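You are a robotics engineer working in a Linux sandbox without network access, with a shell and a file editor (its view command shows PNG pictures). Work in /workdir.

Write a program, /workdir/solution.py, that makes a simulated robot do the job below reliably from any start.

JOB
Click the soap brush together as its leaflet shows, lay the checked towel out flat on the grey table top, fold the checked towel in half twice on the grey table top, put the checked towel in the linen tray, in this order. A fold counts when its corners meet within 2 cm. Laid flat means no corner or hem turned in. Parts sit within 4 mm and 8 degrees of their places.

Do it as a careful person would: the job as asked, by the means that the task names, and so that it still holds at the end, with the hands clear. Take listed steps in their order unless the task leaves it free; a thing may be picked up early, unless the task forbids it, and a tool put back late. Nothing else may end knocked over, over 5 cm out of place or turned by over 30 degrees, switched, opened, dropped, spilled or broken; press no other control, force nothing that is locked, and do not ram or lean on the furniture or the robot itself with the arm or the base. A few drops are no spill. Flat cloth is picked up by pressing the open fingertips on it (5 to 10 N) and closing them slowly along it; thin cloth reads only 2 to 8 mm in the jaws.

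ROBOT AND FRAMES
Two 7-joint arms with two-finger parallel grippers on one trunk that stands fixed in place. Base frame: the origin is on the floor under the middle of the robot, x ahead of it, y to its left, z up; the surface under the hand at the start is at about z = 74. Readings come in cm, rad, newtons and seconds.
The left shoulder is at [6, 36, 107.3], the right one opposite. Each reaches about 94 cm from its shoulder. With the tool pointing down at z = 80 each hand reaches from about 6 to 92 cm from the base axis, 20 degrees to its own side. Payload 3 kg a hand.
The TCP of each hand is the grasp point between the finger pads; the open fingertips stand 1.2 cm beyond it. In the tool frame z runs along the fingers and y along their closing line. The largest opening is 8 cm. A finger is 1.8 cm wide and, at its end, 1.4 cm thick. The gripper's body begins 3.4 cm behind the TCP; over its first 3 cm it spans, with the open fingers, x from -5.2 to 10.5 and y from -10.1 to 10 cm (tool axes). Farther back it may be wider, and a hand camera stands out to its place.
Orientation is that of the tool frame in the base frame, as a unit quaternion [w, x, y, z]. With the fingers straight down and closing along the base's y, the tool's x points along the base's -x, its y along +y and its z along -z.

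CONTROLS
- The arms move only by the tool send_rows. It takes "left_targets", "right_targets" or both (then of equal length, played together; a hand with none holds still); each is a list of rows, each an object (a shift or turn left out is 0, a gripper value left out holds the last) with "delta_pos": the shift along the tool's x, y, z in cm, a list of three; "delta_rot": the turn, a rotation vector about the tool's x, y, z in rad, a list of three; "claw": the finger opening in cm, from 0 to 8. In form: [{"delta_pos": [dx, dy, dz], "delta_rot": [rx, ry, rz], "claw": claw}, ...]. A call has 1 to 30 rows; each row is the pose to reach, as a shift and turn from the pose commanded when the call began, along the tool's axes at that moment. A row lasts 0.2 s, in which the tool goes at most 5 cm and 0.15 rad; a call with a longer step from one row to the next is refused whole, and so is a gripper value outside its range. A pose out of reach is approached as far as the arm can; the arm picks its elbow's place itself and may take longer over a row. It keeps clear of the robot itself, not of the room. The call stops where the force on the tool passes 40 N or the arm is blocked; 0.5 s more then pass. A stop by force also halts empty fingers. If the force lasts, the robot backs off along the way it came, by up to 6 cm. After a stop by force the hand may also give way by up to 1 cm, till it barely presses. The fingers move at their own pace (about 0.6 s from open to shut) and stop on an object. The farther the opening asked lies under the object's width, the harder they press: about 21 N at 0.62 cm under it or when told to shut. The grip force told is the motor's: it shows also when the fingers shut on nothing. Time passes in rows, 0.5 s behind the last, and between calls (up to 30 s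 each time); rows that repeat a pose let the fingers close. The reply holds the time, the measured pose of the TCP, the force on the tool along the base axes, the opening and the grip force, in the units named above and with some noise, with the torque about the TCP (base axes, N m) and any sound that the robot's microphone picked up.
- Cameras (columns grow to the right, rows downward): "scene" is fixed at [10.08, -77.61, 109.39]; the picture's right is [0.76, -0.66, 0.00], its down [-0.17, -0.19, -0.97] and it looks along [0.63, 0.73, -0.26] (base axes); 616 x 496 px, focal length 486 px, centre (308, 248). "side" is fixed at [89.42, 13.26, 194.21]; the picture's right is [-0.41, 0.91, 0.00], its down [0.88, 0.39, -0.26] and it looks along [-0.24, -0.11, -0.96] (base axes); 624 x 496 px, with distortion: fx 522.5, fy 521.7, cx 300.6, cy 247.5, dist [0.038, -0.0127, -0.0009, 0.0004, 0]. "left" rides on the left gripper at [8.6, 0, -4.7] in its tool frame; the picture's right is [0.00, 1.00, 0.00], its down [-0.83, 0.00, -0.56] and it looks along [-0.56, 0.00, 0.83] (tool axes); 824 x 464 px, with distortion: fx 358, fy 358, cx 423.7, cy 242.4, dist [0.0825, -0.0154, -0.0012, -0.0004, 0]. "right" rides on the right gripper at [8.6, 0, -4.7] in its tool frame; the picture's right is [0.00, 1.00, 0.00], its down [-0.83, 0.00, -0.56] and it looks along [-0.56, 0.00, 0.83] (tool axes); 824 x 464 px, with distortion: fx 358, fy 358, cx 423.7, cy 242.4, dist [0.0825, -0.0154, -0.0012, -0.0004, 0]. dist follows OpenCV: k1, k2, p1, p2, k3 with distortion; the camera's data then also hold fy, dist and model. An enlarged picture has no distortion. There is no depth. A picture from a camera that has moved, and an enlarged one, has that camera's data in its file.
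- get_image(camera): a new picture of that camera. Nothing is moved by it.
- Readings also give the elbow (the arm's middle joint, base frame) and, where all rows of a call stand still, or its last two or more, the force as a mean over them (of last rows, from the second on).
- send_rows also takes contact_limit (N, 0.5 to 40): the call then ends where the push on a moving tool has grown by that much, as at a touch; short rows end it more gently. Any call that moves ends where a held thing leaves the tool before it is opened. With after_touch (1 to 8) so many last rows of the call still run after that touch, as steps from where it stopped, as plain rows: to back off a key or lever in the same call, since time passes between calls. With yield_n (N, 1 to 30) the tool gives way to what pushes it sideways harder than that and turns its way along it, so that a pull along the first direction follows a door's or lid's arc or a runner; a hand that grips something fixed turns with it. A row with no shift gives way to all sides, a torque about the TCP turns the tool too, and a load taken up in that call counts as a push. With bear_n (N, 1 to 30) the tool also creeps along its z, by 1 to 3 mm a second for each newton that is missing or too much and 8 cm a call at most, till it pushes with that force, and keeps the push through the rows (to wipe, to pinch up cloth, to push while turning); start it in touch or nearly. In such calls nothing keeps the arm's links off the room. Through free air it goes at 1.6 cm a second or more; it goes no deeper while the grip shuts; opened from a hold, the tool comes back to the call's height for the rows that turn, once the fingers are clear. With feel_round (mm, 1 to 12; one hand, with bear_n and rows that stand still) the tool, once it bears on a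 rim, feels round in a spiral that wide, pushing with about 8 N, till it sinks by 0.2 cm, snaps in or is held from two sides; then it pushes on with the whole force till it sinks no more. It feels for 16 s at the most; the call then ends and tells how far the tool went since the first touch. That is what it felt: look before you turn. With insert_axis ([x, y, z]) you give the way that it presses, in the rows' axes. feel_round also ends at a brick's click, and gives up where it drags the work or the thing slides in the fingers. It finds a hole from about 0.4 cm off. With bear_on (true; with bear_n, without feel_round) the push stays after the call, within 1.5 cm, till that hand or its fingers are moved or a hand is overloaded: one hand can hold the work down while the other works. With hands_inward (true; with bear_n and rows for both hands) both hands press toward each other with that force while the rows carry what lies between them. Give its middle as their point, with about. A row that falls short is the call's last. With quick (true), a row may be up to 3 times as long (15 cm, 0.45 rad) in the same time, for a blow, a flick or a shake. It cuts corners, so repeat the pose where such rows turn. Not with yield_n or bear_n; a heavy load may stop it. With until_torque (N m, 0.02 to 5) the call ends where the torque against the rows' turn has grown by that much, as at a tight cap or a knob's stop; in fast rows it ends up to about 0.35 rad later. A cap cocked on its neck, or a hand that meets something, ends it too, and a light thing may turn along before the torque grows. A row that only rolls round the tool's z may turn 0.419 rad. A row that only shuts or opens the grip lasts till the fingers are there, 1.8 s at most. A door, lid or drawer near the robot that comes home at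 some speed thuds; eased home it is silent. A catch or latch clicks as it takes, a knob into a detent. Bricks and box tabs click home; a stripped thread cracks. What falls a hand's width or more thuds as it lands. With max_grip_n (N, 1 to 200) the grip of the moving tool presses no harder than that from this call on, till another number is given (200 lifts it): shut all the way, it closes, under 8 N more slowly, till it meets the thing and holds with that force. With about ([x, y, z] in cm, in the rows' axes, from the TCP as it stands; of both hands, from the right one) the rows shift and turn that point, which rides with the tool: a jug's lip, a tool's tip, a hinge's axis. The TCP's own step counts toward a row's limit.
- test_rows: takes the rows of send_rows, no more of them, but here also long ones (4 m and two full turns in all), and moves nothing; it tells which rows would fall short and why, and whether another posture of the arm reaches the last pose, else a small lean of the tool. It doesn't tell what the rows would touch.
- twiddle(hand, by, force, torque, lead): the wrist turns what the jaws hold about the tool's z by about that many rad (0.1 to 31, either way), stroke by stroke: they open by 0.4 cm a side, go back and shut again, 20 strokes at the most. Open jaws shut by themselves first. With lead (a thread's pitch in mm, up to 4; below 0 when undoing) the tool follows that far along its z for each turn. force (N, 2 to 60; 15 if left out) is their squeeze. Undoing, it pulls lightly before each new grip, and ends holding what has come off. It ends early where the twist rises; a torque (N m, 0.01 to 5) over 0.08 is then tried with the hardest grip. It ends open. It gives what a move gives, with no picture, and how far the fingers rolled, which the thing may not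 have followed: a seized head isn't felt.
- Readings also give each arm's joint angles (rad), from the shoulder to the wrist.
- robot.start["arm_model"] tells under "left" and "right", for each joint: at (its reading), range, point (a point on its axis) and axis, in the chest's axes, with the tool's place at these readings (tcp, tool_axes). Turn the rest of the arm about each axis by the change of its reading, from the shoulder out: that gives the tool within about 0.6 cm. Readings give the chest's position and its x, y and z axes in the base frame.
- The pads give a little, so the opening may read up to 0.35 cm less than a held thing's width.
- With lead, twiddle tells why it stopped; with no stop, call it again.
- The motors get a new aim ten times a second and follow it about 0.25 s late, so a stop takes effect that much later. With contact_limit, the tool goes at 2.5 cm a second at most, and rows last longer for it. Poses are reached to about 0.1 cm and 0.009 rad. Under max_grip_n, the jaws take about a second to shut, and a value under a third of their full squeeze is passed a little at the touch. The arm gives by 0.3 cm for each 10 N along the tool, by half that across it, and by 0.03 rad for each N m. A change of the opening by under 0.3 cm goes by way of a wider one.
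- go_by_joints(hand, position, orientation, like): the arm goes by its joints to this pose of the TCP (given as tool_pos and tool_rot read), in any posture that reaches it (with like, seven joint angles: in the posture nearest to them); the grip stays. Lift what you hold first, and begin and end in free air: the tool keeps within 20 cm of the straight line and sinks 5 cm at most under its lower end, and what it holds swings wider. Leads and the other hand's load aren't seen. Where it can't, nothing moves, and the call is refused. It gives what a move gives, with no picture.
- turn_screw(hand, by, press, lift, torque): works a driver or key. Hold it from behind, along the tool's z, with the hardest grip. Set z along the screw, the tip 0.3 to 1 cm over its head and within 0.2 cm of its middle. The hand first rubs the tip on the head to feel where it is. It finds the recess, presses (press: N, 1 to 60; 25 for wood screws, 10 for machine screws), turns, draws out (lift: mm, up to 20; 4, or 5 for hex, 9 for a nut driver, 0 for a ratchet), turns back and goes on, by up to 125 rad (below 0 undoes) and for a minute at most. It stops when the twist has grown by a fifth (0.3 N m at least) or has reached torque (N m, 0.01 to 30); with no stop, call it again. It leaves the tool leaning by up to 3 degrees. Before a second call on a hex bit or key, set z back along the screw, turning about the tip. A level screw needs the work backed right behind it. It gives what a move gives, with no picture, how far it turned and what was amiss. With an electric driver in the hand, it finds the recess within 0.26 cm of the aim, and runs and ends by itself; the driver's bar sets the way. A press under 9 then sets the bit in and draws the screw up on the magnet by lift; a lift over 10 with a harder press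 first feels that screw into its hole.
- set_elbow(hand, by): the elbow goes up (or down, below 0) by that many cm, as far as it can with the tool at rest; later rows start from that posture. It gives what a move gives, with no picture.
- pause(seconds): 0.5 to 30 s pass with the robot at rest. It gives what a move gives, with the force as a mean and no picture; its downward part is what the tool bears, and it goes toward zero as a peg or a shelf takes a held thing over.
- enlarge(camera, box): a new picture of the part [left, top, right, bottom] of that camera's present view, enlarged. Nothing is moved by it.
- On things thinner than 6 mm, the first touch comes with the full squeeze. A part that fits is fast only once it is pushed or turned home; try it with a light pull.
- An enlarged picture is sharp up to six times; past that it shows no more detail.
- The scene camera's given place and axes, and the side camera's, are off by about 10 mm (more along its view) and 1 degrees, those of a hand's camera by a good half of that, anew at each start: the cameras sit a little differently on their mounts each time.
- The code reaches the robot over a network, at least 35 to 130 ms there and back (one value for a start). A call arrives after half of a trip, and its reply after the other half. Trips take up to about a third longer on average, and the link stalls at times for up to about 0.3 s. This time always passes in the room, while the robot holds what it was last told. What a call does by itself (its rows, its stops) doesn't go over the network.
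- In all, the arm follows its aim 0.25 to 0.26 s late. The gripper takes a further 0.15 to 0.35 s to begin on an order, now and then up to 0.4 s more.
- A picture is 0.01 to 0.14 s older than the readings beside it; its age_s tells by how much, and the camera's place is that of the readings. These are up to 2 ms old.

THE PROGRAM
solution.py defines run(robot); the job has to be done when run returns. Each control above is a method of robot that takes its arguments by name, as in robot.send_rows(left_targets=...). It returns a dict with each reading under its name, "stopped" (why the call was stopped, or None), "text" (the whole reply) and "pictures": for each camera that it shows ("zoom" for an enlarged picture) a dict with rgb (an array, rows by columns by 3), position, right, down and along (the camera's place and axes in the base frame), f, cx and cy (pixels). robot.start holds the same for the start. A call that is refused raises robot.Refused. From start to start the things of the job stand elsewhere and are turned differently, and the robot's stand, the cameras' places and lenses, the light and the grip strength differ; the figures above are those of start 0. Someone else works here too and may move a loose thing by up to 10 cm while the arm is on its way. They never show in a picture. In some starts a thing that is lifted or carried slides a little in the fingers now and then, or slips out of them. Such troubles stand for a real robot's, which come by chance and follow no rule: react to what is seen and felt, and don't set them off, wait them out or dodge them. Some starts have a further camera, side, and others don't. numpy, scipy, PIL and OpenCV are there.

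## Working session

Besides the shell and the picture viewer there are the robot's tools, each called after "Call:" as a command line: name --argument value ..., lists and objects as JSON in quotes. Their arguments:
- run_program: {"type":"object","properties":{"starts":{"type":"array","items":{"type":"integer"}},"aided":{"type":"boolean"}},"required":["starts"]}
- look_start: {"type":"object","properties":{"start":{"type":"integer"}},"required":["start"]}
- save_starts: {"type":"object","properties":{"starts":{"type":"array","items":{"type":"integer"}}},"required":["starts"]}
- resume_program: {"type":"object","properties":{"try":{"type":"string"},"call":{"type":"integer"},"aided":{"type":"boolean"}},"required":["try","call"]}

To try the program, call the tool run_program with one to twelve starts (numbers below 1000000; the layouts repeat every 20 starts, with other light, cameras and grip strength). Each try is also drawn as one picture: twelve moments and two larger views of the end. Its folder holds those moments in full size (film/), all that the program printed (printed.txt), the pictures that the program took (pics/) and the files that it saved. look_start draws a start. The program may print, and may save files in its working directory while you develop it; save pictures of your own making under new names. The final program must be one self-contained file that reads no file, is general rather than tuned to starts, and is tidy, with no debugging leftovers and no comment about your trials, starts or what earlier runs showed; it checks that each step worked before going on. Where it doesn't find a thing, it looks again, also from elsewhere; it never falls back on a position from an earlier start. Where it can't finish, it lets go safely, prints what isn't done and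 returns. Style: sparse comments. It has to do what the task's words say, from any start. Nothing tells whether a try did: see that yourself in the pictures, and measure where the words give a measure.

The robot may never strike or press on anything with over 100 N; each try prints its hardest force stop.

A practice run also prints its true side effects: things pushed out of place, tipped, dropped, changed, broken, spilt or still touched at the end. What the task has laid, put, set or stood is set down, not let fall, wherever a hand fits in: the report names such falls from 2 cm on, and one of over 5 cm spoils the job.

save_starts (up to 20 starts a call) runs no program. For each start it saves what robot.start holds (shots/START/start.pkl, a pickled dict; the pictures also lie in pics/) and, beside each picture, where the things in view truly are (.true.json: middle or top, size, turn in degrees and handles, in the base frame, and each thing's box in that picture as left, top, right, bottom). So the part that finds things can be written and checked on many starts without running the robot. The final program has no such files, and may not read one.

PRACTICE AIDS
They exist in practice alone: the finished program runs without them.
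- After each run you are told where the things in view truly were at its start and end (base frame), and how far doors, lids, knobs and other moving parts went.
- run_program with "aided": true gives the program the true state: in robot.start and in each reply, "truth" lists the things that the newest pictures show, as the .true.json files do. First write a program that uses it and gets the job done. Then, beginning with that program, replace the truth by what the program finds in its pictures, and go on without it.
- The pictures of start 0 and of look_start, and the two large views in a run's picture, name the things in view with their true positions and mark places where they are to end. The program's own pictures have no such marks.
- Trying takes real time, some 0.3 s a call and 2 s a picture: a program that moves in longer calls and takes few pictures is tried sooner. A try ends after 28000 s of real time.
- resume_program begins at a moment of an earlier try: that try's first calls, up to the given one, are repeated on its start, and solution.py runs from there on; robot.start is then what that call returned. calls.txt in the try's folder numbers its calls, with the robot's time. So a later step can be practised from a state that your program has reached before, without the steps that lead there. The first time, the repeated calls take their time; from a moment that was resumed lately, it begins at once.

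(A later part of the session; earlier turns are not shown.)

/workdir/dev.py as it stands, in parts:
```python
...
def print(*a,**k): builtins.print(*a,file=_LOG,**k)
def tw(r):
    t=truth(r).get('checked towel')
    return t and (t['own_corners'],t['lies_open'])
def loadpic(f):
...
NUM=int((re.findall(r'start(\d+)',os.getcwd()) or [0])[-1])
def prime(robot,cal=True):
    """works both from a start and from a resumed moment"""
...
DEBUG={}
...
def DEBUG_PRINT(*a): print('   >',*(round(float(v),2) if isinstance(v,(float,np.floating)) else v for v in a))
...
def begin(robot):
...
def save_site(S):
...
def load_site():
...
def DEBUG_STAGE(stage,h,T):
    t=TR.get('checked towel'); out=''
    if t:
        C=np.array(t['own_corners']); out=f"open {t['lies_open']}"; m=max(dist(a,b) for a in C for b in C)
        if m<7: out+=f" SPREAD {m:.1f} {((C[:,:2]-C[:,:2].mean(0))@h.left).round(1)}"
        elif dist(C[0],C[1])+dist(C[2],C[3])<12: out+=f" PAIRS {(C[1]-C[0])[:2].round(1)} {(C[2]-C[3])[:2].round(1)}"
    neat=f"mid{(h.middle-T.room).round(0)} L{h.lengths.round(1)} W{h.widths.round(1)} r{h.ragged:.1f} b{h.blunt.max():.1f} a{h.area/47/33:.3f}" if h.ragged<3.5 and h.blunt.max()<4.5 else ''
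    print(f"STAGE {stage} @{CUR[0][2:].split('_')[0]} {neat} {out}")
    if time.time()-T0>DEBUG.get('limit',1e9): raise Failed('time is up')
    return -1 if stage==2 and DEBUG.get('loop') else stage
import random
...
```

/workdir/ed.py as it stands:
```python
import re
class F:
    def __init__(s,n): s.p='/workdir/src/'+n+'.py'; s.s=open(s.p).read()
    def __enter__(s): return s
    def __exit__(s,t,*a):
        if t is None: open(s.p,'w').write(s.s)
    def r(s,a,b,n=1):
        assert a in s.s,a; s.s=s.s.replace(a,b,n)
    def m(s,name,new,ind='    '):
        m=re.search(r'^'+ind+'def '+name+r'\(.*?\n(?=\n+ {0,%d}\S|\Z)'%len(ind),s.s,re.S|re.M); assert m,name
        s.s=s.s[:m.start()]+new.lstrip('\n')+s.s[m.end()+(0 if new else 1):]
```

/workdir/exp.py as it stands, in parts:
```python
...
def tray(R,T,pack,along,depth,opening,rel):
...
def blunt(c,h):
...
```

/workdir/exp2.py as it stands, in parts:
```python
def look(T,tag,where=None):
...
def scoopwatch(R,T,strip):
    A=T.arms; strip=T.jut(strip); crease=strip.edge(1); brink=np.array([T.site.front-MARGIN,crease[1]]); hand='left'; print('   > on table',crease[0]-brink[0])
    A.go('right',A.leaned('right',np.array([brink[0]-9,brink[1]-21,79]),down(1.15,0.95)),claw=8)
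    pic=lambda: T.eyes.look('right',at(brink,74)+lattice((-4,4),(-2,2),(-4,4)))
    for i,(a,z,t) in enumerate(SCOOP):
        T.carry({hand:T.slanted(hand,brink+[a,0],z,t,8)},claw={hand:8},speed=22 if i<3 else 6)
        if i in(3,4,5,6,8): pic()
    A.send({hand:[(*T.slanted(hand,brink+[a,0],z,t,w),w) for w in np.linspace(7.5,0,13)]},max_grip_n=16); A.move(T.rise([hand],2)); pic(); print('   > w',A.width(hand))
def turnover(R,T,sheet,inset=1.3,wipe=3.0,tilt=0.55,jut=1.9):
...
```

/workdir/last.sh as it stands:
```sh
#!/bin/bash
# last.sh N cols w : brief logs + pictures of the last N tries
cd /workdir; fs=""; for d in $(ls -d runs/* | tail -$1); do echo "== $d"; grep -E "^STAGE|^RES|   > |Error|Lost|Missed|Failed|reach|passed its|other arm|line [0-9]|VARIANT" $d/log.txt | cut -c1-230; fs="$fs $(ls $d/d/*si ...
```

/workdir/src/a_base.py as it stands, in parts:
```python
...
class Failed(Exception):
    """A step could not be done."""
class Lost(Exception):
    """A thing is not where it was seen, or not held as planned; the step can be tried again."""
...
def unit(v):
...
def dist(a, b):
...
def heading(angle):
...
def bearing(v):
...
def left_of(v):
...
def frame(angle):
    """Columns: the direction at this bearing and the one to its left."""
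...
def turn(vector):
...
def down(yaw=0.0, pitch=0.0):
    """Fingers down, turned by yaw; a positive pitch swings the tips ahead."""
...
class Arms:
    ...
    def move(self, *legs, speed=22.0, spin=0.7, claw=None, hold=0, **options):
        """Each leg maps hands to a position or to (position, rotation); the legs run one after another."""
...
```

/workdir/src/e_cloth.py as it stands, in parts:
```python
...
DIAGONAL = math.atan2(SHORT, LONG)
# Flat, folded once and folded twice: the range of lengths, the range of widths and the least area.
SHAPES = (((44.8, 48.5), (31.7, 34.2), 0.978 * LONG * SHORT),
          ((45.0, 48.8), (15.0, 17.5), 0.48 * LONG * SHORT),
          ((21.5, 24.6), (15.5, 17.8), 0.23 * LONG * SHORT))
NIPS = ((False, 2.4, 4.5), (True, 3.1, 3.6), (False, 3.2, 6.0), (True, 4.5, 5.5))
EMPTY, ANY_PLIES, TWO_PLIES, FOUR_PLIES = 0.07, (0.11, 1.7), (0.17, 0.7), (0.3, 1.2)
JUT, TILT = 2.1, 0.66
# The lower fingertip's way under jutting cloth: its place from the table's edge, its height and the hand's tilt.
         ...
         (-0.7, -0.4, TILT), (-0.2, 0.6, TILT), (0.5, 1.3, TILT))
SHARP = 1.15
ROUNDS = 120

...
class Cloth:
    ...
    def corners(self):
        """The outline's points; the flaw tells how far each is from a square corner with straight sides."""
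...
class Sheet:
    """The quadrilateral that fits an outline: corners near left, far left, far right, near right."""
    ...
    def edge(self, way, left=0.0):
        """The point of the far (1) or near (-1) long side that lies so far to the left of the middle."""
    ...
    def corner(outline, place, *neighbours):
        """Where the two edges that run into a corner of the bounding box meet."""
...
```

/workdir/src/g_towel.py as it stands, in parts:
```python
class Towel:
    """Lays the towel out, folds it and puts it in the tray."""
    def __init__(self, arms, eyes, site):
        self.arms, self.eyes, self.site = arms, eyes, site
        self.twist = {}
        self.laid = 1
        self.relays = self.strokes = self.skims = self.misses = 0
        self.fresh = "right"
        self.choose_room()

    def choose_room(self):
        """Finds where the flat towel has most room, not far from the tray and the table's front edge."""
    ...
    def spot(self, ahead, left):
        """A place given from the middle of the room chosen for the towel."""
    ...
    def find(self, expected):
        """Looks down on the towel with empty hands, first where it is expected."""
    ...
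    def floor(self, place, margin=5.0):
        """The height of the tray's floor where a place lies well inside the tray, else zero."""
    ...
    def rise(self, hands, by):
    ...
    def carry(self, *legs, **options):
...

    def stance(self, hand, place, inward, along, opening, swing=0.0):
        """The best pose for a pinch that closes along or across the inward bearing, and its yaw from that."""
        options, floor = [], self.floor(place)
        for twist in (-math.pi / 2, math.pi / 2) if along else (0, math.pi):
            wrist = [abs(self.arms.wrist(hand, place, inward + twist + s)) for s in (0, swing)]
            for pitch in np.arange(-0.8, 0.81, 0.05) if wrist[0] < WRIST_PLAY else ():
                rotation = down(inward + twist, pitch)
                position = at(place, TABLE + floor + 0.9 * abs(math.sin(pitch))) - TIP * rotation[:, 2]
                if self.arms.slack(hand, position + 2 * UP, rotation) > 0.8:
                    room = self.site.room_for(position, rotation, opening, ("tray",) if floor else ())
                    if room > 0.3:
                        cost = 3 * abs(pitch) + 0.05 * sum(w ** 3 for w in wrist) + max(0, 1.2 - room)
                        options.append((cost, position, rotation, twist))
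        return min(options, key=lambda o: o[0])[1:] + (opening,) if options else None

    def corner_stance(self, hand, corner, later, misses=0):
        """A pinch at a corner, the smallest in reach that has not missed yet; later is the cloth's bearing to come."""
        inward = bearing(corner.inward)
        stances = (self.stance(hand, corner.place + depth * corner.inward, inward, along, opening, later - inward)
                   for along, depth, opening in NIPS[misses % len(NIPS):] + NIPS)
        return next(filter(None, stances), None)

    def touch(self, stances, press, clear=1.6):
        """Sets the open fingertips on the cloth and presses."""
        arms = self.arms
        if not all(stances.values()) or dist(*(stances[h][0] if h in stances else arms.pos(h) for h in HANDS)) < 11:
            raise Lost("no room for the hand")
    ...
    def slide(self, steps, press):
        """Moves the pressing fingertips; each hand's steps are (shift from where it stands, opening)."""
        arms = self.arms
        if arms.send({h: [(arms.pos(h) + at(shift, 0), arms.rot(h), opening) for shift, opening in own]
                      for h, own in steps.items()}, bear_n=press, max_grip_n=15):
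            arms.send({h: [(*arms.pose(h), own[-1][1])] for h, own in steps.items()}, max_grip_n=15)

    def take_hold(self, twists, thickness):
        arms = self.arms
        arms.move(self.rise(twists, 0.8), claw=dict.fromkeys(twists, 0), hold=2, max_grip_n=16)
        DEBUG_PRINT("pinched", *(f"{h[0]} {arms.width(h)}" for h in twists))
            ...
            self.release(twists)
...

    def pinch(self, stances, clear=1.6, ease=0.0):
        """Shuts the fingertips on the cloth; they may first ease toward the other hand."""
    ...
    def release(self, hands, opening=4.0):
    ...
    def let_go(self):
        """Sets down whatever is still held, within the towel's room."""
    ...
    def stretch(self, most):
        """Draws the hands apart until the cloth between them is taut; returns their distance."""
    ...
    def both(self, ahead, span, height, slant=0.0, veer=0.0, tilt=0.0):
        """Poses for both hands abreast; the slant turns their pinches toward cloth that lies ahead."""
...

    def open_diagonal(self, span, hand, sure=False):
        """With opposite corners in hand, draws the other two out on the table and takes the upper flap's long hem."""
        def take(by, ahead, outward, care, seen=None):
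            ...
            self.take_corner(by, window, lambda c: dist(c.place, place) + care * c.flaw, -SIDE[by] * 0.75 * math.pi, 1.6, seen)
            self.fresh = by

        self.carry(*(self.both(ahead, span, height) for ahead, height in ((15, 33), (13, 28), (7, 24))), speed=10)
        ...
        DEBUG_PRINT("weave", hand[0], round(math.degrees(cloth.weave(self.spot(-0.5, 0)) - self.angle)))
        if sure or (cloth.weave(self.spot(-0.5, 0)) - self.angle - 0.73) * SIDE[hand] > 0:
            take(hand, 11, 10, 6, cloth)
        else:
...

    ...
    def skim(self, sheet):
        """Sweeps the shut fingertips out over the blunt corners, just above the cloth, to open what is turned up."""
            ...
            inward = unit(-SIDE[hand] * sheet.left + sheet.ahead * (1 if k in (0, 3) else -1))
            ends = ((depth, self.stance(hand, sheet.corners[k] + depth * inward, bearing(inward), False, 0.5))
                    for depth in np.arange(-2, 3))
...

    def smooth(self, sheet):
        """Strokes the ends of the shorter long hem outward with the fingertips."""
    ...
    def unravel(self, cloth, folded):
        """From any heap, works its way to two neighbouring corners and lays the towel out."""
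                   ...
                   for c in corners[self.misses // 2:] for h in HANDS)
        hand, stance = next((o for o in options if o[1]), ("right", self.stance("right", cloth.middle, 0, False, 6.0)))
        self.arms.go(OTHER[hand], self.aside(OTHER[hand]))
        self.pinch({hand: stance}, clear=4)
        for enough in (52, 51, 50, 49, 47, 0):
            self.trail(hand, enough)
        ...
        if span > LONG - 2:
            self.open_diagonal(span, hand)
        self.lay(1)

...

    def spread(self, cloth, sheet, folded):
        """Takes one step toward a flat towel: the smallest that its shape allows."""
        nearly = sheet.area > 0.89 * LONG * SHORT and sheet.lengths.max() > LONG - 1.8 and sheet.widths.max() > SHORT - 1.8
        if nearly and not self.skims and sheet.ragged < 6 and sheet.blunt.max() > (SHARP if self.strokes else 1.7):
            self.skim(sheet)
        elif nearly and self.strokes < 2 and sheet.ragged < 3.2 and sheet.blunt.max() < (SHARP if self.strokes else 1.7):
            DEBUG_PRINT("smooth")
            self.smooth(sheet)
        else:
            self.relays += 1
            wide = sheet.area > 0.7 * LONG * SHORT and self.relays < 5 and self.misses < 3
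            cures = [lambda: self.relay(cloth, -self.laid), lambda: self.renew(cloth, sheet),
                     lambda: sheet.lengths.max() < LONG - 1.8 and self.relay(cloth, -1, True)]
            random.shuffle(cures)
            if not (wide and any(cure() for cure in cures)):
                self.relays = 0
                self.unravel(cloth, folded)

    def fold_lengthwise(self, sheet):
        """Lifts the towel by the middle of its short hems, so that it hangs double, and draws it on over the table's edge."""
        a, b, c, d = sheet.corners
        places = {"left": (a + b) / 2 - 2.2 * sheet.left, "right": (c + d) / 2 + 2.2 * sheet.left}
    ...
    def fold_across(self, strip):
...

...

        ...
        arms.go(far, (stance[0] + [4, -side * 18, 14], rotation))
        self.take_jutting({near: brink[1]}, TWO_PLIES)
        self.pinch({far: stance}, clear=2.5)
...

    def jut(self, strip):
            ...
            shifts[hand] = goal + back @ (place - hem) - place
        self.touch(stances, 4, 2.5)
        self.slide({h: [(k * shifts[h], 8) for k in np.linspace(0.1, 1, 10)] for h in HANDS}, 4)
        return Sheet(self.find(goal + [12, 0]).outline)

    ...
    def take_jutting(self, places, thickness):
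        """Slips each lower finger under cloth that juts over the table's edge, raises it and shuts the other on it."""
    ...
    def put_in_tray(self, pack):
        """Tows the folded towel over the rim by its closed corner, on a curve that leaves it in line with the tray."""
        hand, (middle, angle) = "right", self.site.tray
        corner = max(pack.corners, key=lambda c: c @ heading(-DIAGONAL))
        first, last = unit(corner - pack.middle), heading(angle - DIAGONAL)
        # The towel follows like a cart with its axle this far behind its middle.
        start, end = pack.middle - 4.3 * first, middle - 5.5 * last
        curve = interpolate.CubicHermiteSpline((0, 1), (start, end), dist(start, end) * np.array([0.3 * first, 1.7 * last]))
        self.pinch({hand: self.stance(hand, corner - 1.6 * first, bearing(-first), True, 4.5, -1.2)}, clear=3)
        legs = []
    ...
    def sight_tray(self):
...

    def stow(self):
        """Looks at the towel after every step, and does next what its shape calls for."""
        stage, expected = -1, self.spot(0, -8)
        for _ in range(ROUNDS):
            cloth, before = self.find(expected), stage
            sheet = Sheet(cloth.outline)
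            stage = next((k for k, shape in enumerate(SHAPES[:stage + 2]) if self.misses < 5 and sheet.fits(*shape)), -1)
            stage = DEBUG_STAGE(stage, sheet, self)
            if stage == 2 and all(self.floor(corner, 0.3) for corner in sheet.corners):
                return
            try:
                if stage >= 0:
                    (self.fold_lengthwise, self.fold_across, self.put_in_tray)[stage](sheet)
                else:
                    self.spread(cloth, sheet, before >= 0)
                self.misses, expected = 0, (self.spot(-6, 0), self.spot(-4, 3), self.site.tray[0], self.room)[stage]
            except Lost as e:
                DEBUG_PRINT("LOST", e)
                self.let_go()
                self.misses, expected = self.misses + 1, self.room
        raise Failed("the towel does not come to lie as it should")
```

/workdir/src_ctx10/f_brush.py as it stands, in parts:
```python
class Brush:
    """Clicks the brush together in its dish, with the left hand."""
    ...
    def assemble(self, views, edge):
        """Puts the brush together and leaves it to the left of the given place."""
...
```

```bash
cd /workdir && ./last.sh 1 4 480
```

```text
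== runs/149_start79
VARIANT 0
STAGE a @006 mid[-2. -1.] L[47.3 46.2] W[32.7 33.4] r1.1 b0.7 a0.996 open 0.97
   > diag 56.9 55.9 sides 31.1 47.3 33.1 45.4 z [0.1 0.1 0.3 1.2]
   > w [0.29, 0.3] [(0.29, 4.9), (0.26, 5.5)]
STAGE H @016 mid[-1. -0.] L[44.6 41.9] W[33.3 32.2] r1.7 b1.2 a0.892 open 0.87
   > diag 54.0 52.1 sides 30.0 43.7 30.3 43.6 z [0.1 0.1 0.2 0.9]
   > w [0.0, 0.26] [(0.0, 14.8), (0.26, 11.8)]
STAGE H @026 mid[-1. -1.] L[45.9 43.1] W[33.1 30.5] r1.2 b1.4 a0.921 open 0.9
   > diag 54.4 51.9 sides 30.0 44.9 31.0 42.3 z [0.1 0.1 0.3 0.8]
   > w [0.25, 0.19] [(0.25, 15.6), (0.19, 14.3)]
STAGE H @036 mid[-2. -2.] L[45.  41.9] W[33.  29.9] r2.6 b3.2 a0.888 open 0.87
   > diag 53.9 41.9 sides 30.3 43.4 28.2 34.1 z [0.1 0.1 0.3 0.4]
   > w [0.01, 0.24] [(0.01, 18.1), (0.23, 13.6)]
STAGE H @046 mid[-1. -2.] L[45.7 43.2] W[33.  29.3] r2.3 b3.1 a0.904 open 0.88
   > diag 54.0 43.3 sides 29.9 44.5 28.5 34.9 z [0.1 0.1 0.3 0.5]
50 [155|436.5] stress l:[54.8,17.3,75.4] w1.51 g0 F[0,0,2] r:[82.5,-23.2,75.2] w0.59 g0 F[1,0,3] stops so far: 1, the hardest at 40 N stopped in row 2 (right hand): the force on the tool passed its limit at 40 N (the readings are 
   > w [1.51, 0.59] [(0.25, 5.4), (0.58, 0.0)]
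STAGE D @056 mid[-2. -1.] L[45.6 43.6] W[32.5 30.4] r2.1 b3.0 a0.925 open 0.89
   > diag 54.8 44.8 sides 31.0 44.0 29.4 36.2 z [0.1 0.1 0.3 0.1]
   > w [0.32, 0.0] [(0.32, 5.4), (0.0, 0.1)]
STAGE D @066 mid[-2. -0.] L[44.6 43.5] W[31.8 30.9] r2.4 b3.3 a0.918 open 0.89
   > diag 54.2 47.0 sides 30.7 44.0 30.1 37.5 z [0.1 0.3 0.2 0.1]
70 [212|478.7] stress l:[54.2,18.3,75.4] w0.27 g17 F[0,-1,1] r:[82.3,-21.1,75.2] w0.42 g0 F[1,0,2] stops so far: 2, the hardest at 40 N stopped in row 2 (right hand): the force on the tool passed its limit at 40 N (the readings ar
   > w [0.27, 0.42] [(0.27, 13.5), (0.42, 0.0)]
STAGE D @076 mid[-3. -0.] L[43.1 43.7] W[31.3 31.5] r2.5 b3.5 a0.899 open 0.87
   > diag 54.3 48.1 sides 30.1 44.3 30.7 38.6 z [0.1 0.1 0.2 0.2]
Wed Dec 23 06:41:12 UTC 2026
```

View /workdir/v/a.jpg

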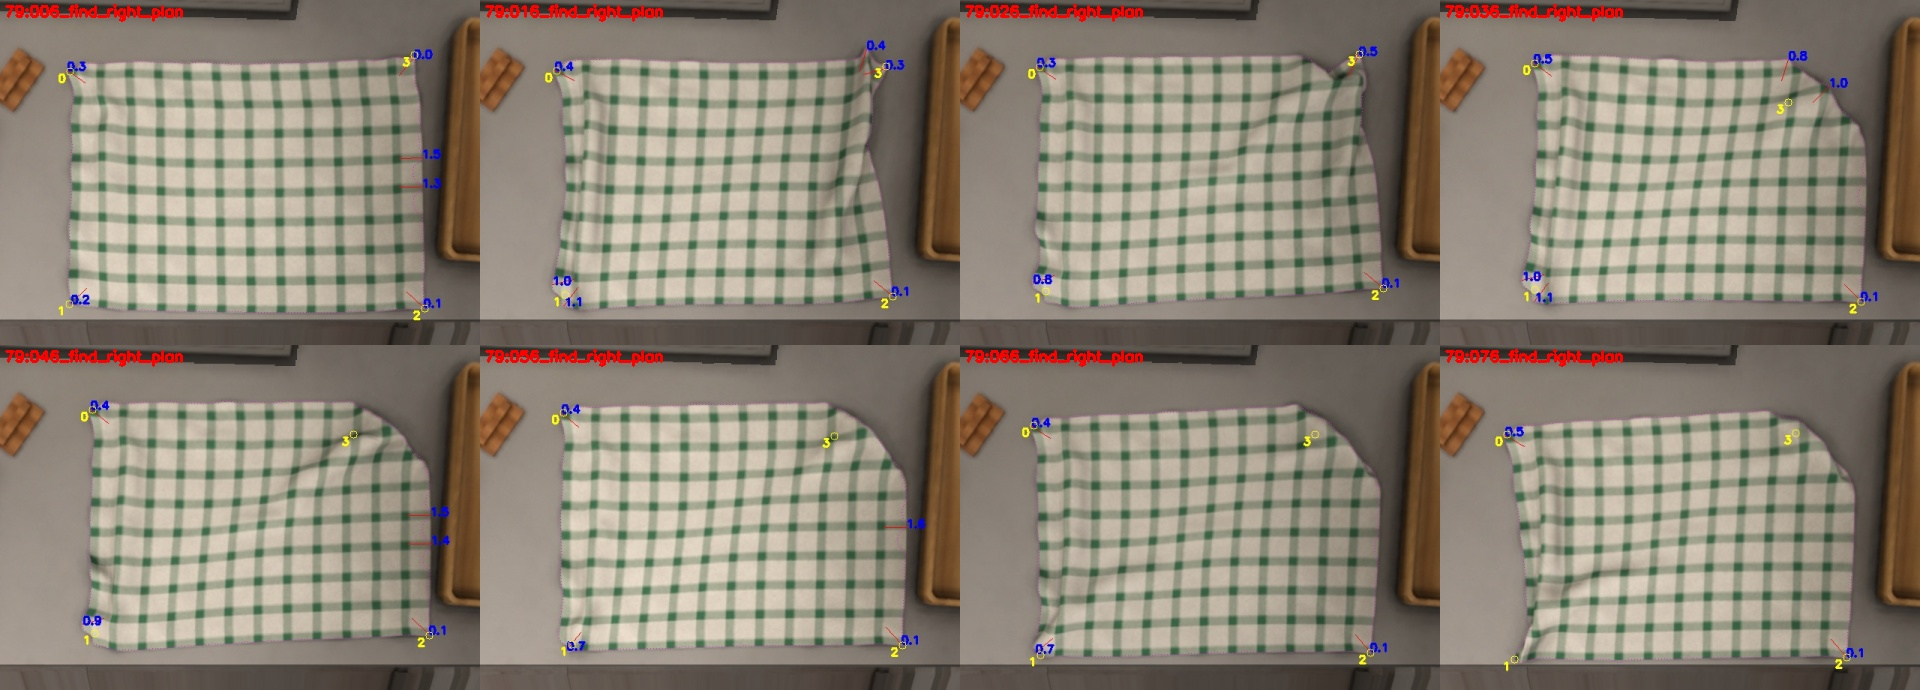

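```bash
cd /workdir && cp -r src src_ctx12a && python3 - <<'E'
from ed import F
with F('e_cloth') as f:
    f.r('''# Flat, folded once and folded twice: the range of lengths, the range of widths and the least area.
SHAPES = (((44.8, 48.5), (31.7, 34.2), 0.978 * LONG * SHORT),
          ((45.0, 48.8), (15.0, 17.5), 0.48 * LONG * SHORT),
          ((21.5, 24.6), (15.5, 17.8), 0.23 * LONG * SHORT))
NIPS = ((False, 2.4, 4.5), (True, 3.1, 3.6), (False, 3.2, 6.0), (True, 4.5, 5.5))
EMPTY, ANY_PLIES, TWO_PLIES, FOUR_PLIES = 0.07, (0.11, 1.7), (0.17, 0.7), (0.3, 1.2)
JUT, TILT = 2.1, 0.66''','''# Flat, folded once and folded twice: the range of lengths and of widths, the least area and the bluntest corner.
SHAPES = (((45.9, 48.5), (32.2, 34.2), 0.984 * LONG * SHORT, 0.75),
          ((45.0, 48.8), (15.5, 17.5), 0.48 * LONG * SHORT, 1.15),
          ((22.0, 24.9), (15.5, 18.0), 0.24 * LONG * SHORT, 1.2))
EMPTY, ANY_PLIES, TWO_PLIES = 0.07, (0.11, 1.7), (0.17, 0.7)
JUT, TILT = 1.8, 0.66''')
    f.r("SHARP = 1.15\n","SHARP = SHAPES[0][3]\n")
    f.m('fits','''
    def fits(self, lengths, widths, area, blunt, slack):
        """Whether it is a neat oblong of such a size."""
        sizes = [(v, lengths) for v in self.lengths] + [(v, widths) for v in self.widths]
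        return (all(low - slack < v < high + slack for v, (low, high) in sizes)
                and self.area > area - 20 * slack and self.ragged < 1.5 + slack and self.blunt.max() < blunt + slack)
''')
with F('g_towel') as f:
    f.r('''        self.laid = 1
        self.relays = self.strokes = self.skims = self.misses = 0
        self.fresh = "right"
''','''        self.relays = self.strokes = self.skims = self.misses = 0
''')
    f.r('''def stance(self, hand, place, inward, along, opening, swing=0.0):
        """The best pose for a pinch that closes along or across the inward bearing, and its yaw from that."""''','''def stance(self, hand, place, inward, skew, opening, swing=0.0):
        """The best pose for a pinch that closes across the inward bearing, or askew, and its yaw from that bearing."""''')
    f.r("for twist in (-math.pi / 2, math.pi / 2) if along else (0, math.pi):","for twist in (skew, skew + math.pi):")
    f.m('corner_stance','''
    def corner_stance(self, hand, corner, later, misses=0):
        """A pinch on a hem beside a corner, wider after a miss; later is the cloth's bearing to come."""
        inward = bearing(corner.inward)
        hem = -SIDE[hand] * math.copysign(1, corner.inward[0])
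        nips = [(-hem * math.pi / 4, (4.4, 1.9 * hem), 3.8), (hem * math.pi / 4, (4.8, -1.9 * hem), 4.6), (math.pi / 2, (5.5, 0), 5.0)]
        nips = DEBUG.get("nips", nips)
        stances = (self.stance(hand, corner.place + frame(inward) @ offset, inward, skew, opening, later - inward)
                   for skew, offset, opening in nips[misses % len(nips):] + nips)
        return next(filter(None, stances), None)
''')
    f.s=f.s.replace("max_grip_n=15",'max_grip_n=DEBUG["grip"]').replace("max_grip_n=16",'max_grip_n=DEBUG["grip"]')
    f.r("            self.fresh = by\n","")
    f.r("def open_diagonal(self, span, hand, sure=False)","def open_diagonal(self, span, hand)"); f.r("if sure or (cloth","if (cloth")
    f.m('lay','''
    def lay(self):
        """Lifts the towel by a long hem, lets it hang before the table and draws it on over the edge."""
        slant, span = -math.pi / 4, np.clip(self.span() - 2, 24, 36)
        self.carry(self.rise(HANDS, 8), self.both(-4, span, 40, slant), self.both(-13, span, 40, slant))
        span, brink = self.stretch(LONG + 1) - 0.8, self.site.front - self.room[0]
        if span > LONG - 1:
            raise Lost("these are not neighbouring corners")
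        path = (brink - 6, 38), (brink - 6, 22), (-10, 12), (4, 5), (10, 3.5), (12, 1.5)
        self.carry(*(self.both(ahead, span, height, slant) for ahead, height in path), speed=16)
        self.release(HANDS, 5.0)
''')
    f.r("for enough in (52, 51, 50, 49, 47, 0)","for enough in (51, 50, 49, 48, 46, 0)")
    f.r("""            self.open_diagonal(span, hand)
        self.lay(1)""","""            self.open_diagonal(span, hand)
        self.lay()""")
    f.m('relay','''
    def open_hem(self, cloth, way):
        """The left and right corner of the near (-1) or far (1) hem, if that lies open."""
        pairs = []
        for pair in itertools.permutations((c for c in cloth.corners() if c.flaw < 1.3), 2):
            hem = pair[0].place - pair[1].place
            beyond = -way * (cloth.outline - pair[0].place) @ left_of(unit(hem))
            if LONG - 7 < np.linalg.norm(hem) < LONG + 2 and abs(hem[0]) < 12 and beyond.max() < 2.5:
                pairs.append(pair)
        return min(pairs, key=lambda p: p[0].flaw + p[1].flaw - way * (p[0].place + p[1].place)[0], default=None)
''')
    f.m('renew','''
    def turn_over(self, corners):
        """Slides the near hem over the table's edge, takes its ends flat between the pads and lays the towel out by them."""
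        left, right = (c.place for c in corners)
        angle, half = bearing(left_of(right - left)), min(LONG, dist(left, right) + 2) / 2
        stances, shifts = {}, {}
        for hand, end in zip(HANDS, (left, right)):
            stances[hand] = self.stance(hand, end + frame(angle) @ [4.3, -3.8 * SIDE[hand]], angle, 0, 3.0)
            shifts[hand] = [self.site.front - MARGIN - JUT, (left + right)[1] / 2 + SIDE[hand] * half] - end
        self.drag(stances, shifts)
        outline = self.find(self.spot(-4, 0)).outline
        ends = outline[outline[:, 0] < self.site.front + 0.3, 1]
        if not len(ends) or np.ptp(ends) < LONG - 8:
            raise Lost("the hem did not come to the table's edge")
        self.take_jutting({h: end - SIDE[h] * (1.4 if c.flaw < 0.5 else 3.5)
                           for h, c, end in zip(HANDS, corners, (ends.max(), ends.min()))}, ANY_PLIES)
        span, brink = self.span() - 0.6, self.site.front - self.room[0]
        path = ((brink + 1, 8, 0.4), (brink + 6, 25, 0), (brink + 2, 38, 0), (brink - 6, 38, 0),
                (brink - 6, 22, 0), (-10, 12, 0), (4, 5, 0.3), (10, 3.5, 0.55), (13.6, 1.2, 0.55))
        self.carry(*(self.both(ahead, span, height, tilt=tilt) for ahead, height, tilt in path), speed=16)
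        self.release(HANDS, 3.0)
''')
    f.m('spread','''
    def spread(self, cloth, sheet, folded):
        """Takes one step toward a flat towel: the smallest that its shape allows."""
        nearly = sheet.area > 0.89 * LONG * SHORT and sheet.lengths.max() > LONG - 1.8 and sheet.widths.max() > SHORT - 1.8
        if nearly and not self.skims and sheet.ragged < 6 and sheet.blunt.max() > SHARP and (self.relays or self.strokes):
            return self.skim(sheet)
        if nearly and self.strokes < 2 and sheet.ragged < 2.2 and sheet.blunt.max() < (SHARP if self.strokes or self.relays else 1.2):
            DEBUG_PRINT("smooth")
            return self.smooth(sheet)
        self.relays, self.strokes, self.skims = self.relays + 1, 0, 0
        if sheet.area > 0.6 * LONG * SHORT and self.relays < 5 and self.misses < 3:
            if corners := self.open_hem(cloth, -1):
                DEBUG_PRINT("turn", *(c.flaw for c in corners))
                return self.turn_over(corners)
            if corners := self.open_hem(cloth, 1):
                DEBUG_PRINT("lay")
                self.pinch({h: self.corner_stance(h, c, bearing(c.inward), self.misses) for h, c in zip(HANDS, corners)}, ease=1.6)
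                return self.lay()
        self.relays = 0
        return self.unravel(cloth, folded)
''')
    f.r('''        self.touch(stances, 4, 2.5)
        self.slide({h: [(k * shifts[h], 8) for k in np.linspace(0.1, 1, 10)] for h in HANDS}, 4)
''','''        self.drag(stances, shifts)
''')
    f.r('''    def take_hold(self''','''    def drag(self, stances, shifts):
        """Slides the towel over the table under the open fingertips."""
        self.touch(stances, 4, 2.5)
        count = max(8, math.ceil(max(np.linalg.norm(s) for s in shifts.values())))
        self.slide({h: [(shifts[h] * (k + 1) / count, s[3]) for k in range(count)] for h, s in stances.items()}, 4)

    def take_hold(self''')
    f.s=f.s.replace("), False, ","), 0, ").replace("cloth.middle, 0, False, 6.0","cloth.middle, 0, 0, 6.0").replace("bearing(-first), True,","bearing(-first), math.pi / 2,")
    f.r("self.take_jutting({near: brink[1]}, TWO_PLIES)",'self.take_jutting({near: brink[1] + DEBUG["off"]()}, TWO_PLIES)')
    f.r('''heading(angle - DIAGONAL)
''','''heading(angle - DIAGONAL + 0.08)
''')
    f.r("start, end = pack.middle - 4.3 * first, middle - 5.5 * last","start, end = pack.middle - 4.3 * first, middle + 12.4 * heading(angle - DIAGONAL) - 18 * last")
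    f.r('''        hand, (middle, angle) = "right", self.site.tray
        corner''','''        self.sight_tray()
        hand, (middle, angle) = "right", self.site.tray
        corner''')
    f.m('stow','''
    def stow(self):
        """Looks at the towel after every step, and does next what its shape calls for."""
        stage, expected = -1, self.spot(0, -8)
        for count in range(ROUNDS):
            cloth, before = self.find(expected), stage
            sheet, slack = Sheet(cloth.outline), np.interp(count, (ROUNDS / 4, ROUNDS / 2), (0, 0.7))
            slack = DEBUG["slack"](before)
            stage = next((k for k, shape in enumerate(SHAPES[:stage + 2]) if self.misses < 5 and sheet.fits(*shape, slack)), -1)
            stage = DEBUG_STAGE(stage, sheet, self)
            if stage == 2 and self.floor(sheet.middle):
                if all(self.floor(corner, -0.3) for corner in sheet.corners):
                    return
                stage = -1
            try:
                if stage >= 0:
                    (self.fold_lengthwise, self.fold_across, self.put_in_tray)[stage](sheet)
                else:
                    self.spread(cloth, sheet, before >= 0)
                self.misses, expected = 0, (self.spot(-6, 0), self.spot(-4, 0), self.site.tray[0], self.room)[stage]
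            except Lost as e:
                DEBUG_PRINT("LOST", e)
                self.let_go()
                self.misses, expected = self.misses + 1, self.room
        raise Failed("the towel does not come to lie as it should")
''')
s=open('dev.py').read()
s=s.replace("    return -1 if stage==2 and DEBUG.get('loop') else stage","""    if stage==2 and T.floor(h.middle): print('RES TRAY',((h.corners-T.site.tray[0])@frame(T.site.tray[1])).round(1).tolist())
    return -1 if stage==2 and T.floor(h.middle) and DEBUG.get('loop') else stage""")
s=s.replace("""        if m<7: out+=f" SPREAD {m:.1f} {((C[:,:2]-C[:,:2].mean(0))@h.left).round(1)}\"""","""        if t['lies_open']>0.85: out+=f" dg {57.4-dist(C[0,:2],C[2,:2]):.1f}/{57.4-dist(C[1,:2],C[3,:2]):.1f}"
        if m<7 or 0.24<t['lies_open']<0.33 and m<16: out+=f" SPREAD {m:.1f} x{(C[:,0]-C[:,0].mean()).round(1)} y{(C[:,1]-C[:,1].mean()).round(1)}\"""")
s=s.replace("""out+=f" PAIRS {""","""out+=f" PAIRS {'L01' if C[0,1]>C[2,1] else 'L23'} {""")
s+='''
def _off():
    v=random.choice(DEBUG.get('offs',[0])); DEBUG_PRINT('OFF',v); return v
def _slack(before,n=[0]):
    n[0]=0 if before==2 else n[0]+(before<0); return 0.7*(n[0]>9)
DEBUG.update(off=_off,grip=15,juts=[1.8],slack=_slack)
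'''
open('dev.py','w').write(s)
E
cat > loop.py <<'E'
exec(open('/workdir/dev.py').read())
@guarded
def run(robot):
    SHOW.clear(); R,A,E,S,V=begin(robot); B=Brush(A,E,S); T=Towel(A,E,S); DEBUG.update(limit=2300,loop=True,juts=[1.5,1.9],offs=[0,-0.35])
    v=NUM%3; DEBUG['grip']=(6,15,6)[v]
    if v==2: DEBUG['nips']=[(0,(2.4,0),4.5),(1.57,(3.1,0),3.6),(0,(3.2,0),6.0)]
    B.assemble(V,T.spot(0,LONG/2)); save_site(S); print('RES calls',R.n); SHOW.add('towel')
    T.sight_tray(); T.choose_room(); print('RES room',T.room.round(),('H6','H15','D6')[v])
    T.stow(); print('RES DONE')
E
cat > solution.py <<'E'
exec(open('/workdir/dev.py').read()); exec(open('/workdir/exp2.py').read())
@guarded
def run(robot):
    R,A,E=prime(robot); T=Towel(A,E,load_site()); DEBUG.update(grip=6,limit=200); print('RES room')
    c,h=look(T,'a'); T.pinch({k: T.corner_stance(k, q, bearing(q.inward), 0) for k, q in zip(HANDS, T.open_hem(c,1))}, ease=1.6); T.lay()
    T.stow()
E
grep -n "False\|True" src/g_towel.py
```

```text
42:    def aside(self, hand, far=True):
224:            self.carry(self.rise([hand], 12), {hand: self.aside(hand, False)})
```

Call:
resume_program --try "084_start79" --call 198 --aided true

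```text
start 79: the program ran to its end; ended at 467 s after 60 calls; force stops 0; side effects: none; picture: runs/150_start79/film.png
truly, at the start (base frame, cm): brush dish middle [82.0, 11.7, 75.0], turned 114.0 degrees; bristle head middle [58.4, 31.6, 76.1], turned -90.0 degrees; brush seal middle [83.3, 28.8, 74.9], turned -125.0 degrees; soap chamber middle [70.7, 13.5, 76.2], turned 113.0 degrees; push top middle [62.0, 24.0, 74.9], turned 41.0 degrees; checked towel middle [72.6, -1.7, 75.9], its own corners [[69.1, 10.2, 74.1], [76.8, 2.4, 74.1], [79.7, -0.7, 74.1], [63.6, -15.9, 74.1]], 24% lying open; grey table top top [82.7, -4.8, 74.0], turned -90.0 degrees; linen tray top [73.9, -39.5, 74.6], turned -94.0 degrees; ring rest middle [83.3, 28.8, 74.3], turned -125.0 degrees; linen tray middle [73.9, -39.5, 75.4], turned -94.0 degrees
truly, at the end (base frame, cm): brush dish middle [70.4, 38.1, 75.0], turned 109.0 degrees; bristle head middle [70.3, 38.2, 76.9], turned -91.0 degrees; brush seal middle [70.3, 38.2, 77.9], turned -124.0 degrees; soap chamber middle [70.3, 38.2, 80.4], turned 170.0 degrees; push top middle [70.3, 38.2, 82.9], turned 41.0 degrees; checked towel middle [57.4, -1.3, 74.1], its own corners [[49.9, 22.3, 74.4], [49.7, 21.8, 74.4], [49.8, -25.0, 74.4], [50.0, -24.6, 73.7]], 51% lying open; grey table top top [82.7, -4.8, 74.0], turned -90.0 degrees; linen tray top [73.9, -39.5, 74.6], turned -94.0 degrees; ring rest middle [83.3, 28.8, 74.3], turned -125.0 degrees
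```

```bash
cd /workdir && ./last.sh 1 4 480
```

```text
== runs/150_start79
RES room
STAGE a @006 mid[-2. -1.] L[47.3 46.2] W[32.7 33.4] r1.2 b0.7 a0.996 open 0.97 dg 0.5/1.5
   > pinched l 0.29 r 0.28
   > span 36.4
STAGE -1 @021 mid[-3. -1.] L[47.  44.6] W[33.3 33.4] r0.6 b0.7 a0.988 open 0.96 dg 1.3/1.7
   > smooth
STAGE 0 @028 mid[-2. -1.] L[46.5 47.3] W[33.2 33.4] r1.0 b0.6 a1.013 open 0.99 dg 0.2/1.3
   > pinched l 0.28 r 0.27
STAGE 1 @039 mid[-9. -0.] L[47.7 47.2] W[17.1 16.8] r0.9 b0.5 a0.513 open 0.5 PAIRS L01 [-0.2 -0.5] [-0.2 -0.4]
   > JUT 1.8
   > jut 15.16 0.05 [47.5 47.3]
   > OFF 0
   > pinched l 1.99
   > LOST the pinch did not take the cloth as it should
STAGE -1 @060 mid[-12.  -0.] L[47.2 47.2] W[15. 15.] r0.5 b0.2 a0.449 open 0.51 PAIRS L01 [-0.2 -0.5] [-0.2 -0.4]
  File "<string>", line 126, in run
  File "solution.py", line 6, in run
  File "/workdir/src/g_towel.py", line 482, in stow
  File "<string>", line 194, in DEBUG_STAGE
<run_path>.Failed: time is up
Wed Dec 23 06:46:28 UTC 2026
```

View /workdir/v/a.jpg

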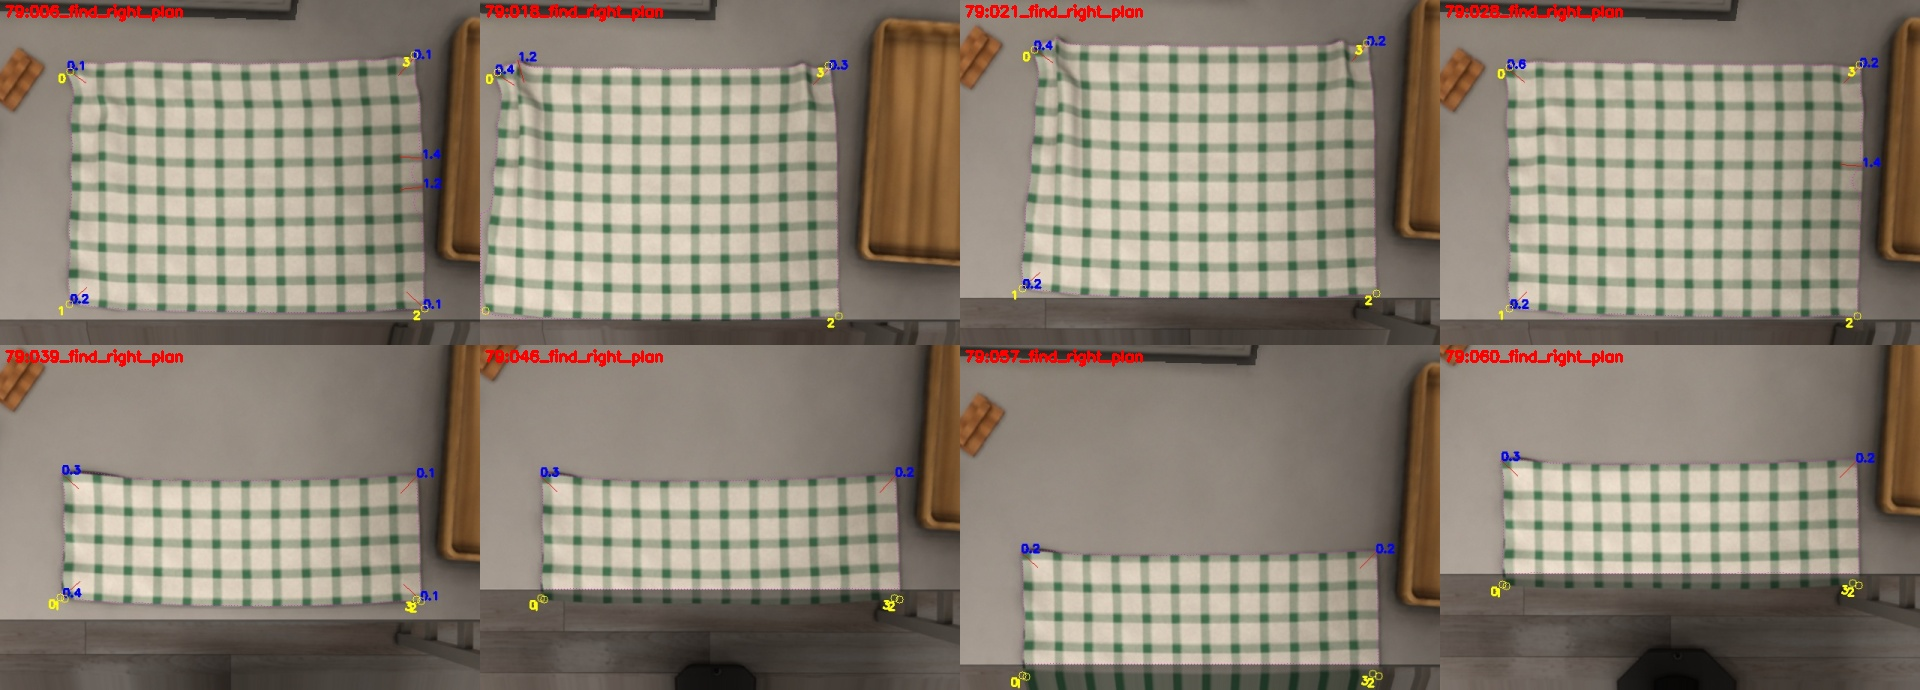

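```bash
cd /workdir && python3 - <<'E'
from ed import F
with F('g_towel') as f:
    f.r('''for h in places}, max_grip_n=DEBUG["grip"])''','''for h in places}, max_grip_n=12)''')
    f.r('''    def jut(self, strip):''','''    def jut(self, strip, width):''')
    f.r("hem, back = strip.edge(-1), frame","hem, back = strip.edge(1) - width * strip.ahead, frame")
    f.m('fold_across','''
    def take_middle(self, strip):
        """Takes the doubled towel across its middle: both hems in the left hand, the crease in the right."""
        width, rotation = dist(strip.edge(1), strip.edge(-1)), turn([0, 0.3, 0]) @ down(math.pi)
        for _ in range(3):
            strip = self.jut(strip, width)
            crease, ahead = strip.edge(1), left_of(unit(strip.corners[2] - strip.corners[1]))
            brink = crease - ahead * (crease[0] - self.site.front + MARGIN) / ahead[0]
            DEBUG_PRINT("jut", width - crease[0] + brink[0], math.degrees(bearing(ahead)))
            position = at(crease - 2.0 * ahead, TABLE + 0.3) - TIP * rotation[:, 2]
            self.arms.go("right", (position + [4, -18, 14], rotation))
            with contextlib.suppress(Missed):
                self.take_jutting({"left": brink[1] + DEBUG["off"]()}, TWO_PLIES)
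                self.pinch({"right": (position, rotation, 0, 4.5)}, clear=2.5)
                return (brink + crease) / 2
            self.release(HANDS)
        raise Lost("the doubled towel could not be taken")

    def fold_across(self, strip):
        """Lifts the doubled towel so that it hangs fourfold, turns it and draws it on over the table's edge."""
        def pair(middle, height, share):
            poses, swing = {}, -share * math.pi / 2
            for hand, tilt, yaw in (("left", TILT - 0.3 * share, -math.pi / 2 - swing), ("right", 0.3, math.pi)):
                rotation = turn(swing * UP) @ turn([0, -SIDE[hand] * tilt, 0]) @ down(yaw)
                place = middle - SIDE[hand] * span / 2 * heading(swing)
                poses[hand] = at(place, TABLE + height) - TIP * rotation[:, 2], rotation
            return poses

        taken = self.take_middle(strip)
        span, brink = self.span() - 0.8, np.array([self.site.front - MARGIN, max(taken[1], -3)])
        self.carry(pair(taken + [1, 0], 7, 0), pair(taken + [2, 0], 27, 0), speed=13)
        self.carry(*(pair(taken + k * (brink - [8, 0] - taken), 27, k) for k in (0.25, 0.5, 0.75, 1)), hold=3)
        self.carry(*(pair(brink + [run, 0], height, 1) for run, height in ((-8, 7), (7, 6), (19, 4), (25.5, 1.5))), speed=13)
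        self.release(HANDS)
        self.arms.move(*({h: self.arms.pos(h) + [0, out * SIDE[h], up] for h in HANDS} for out, up in ((3, 0.5), (8, 12))), speed=12)
''')
E
cp loop.py solution.py; python3 -c "exec(open('dev.py').read())"
```

```text
(no output)
```

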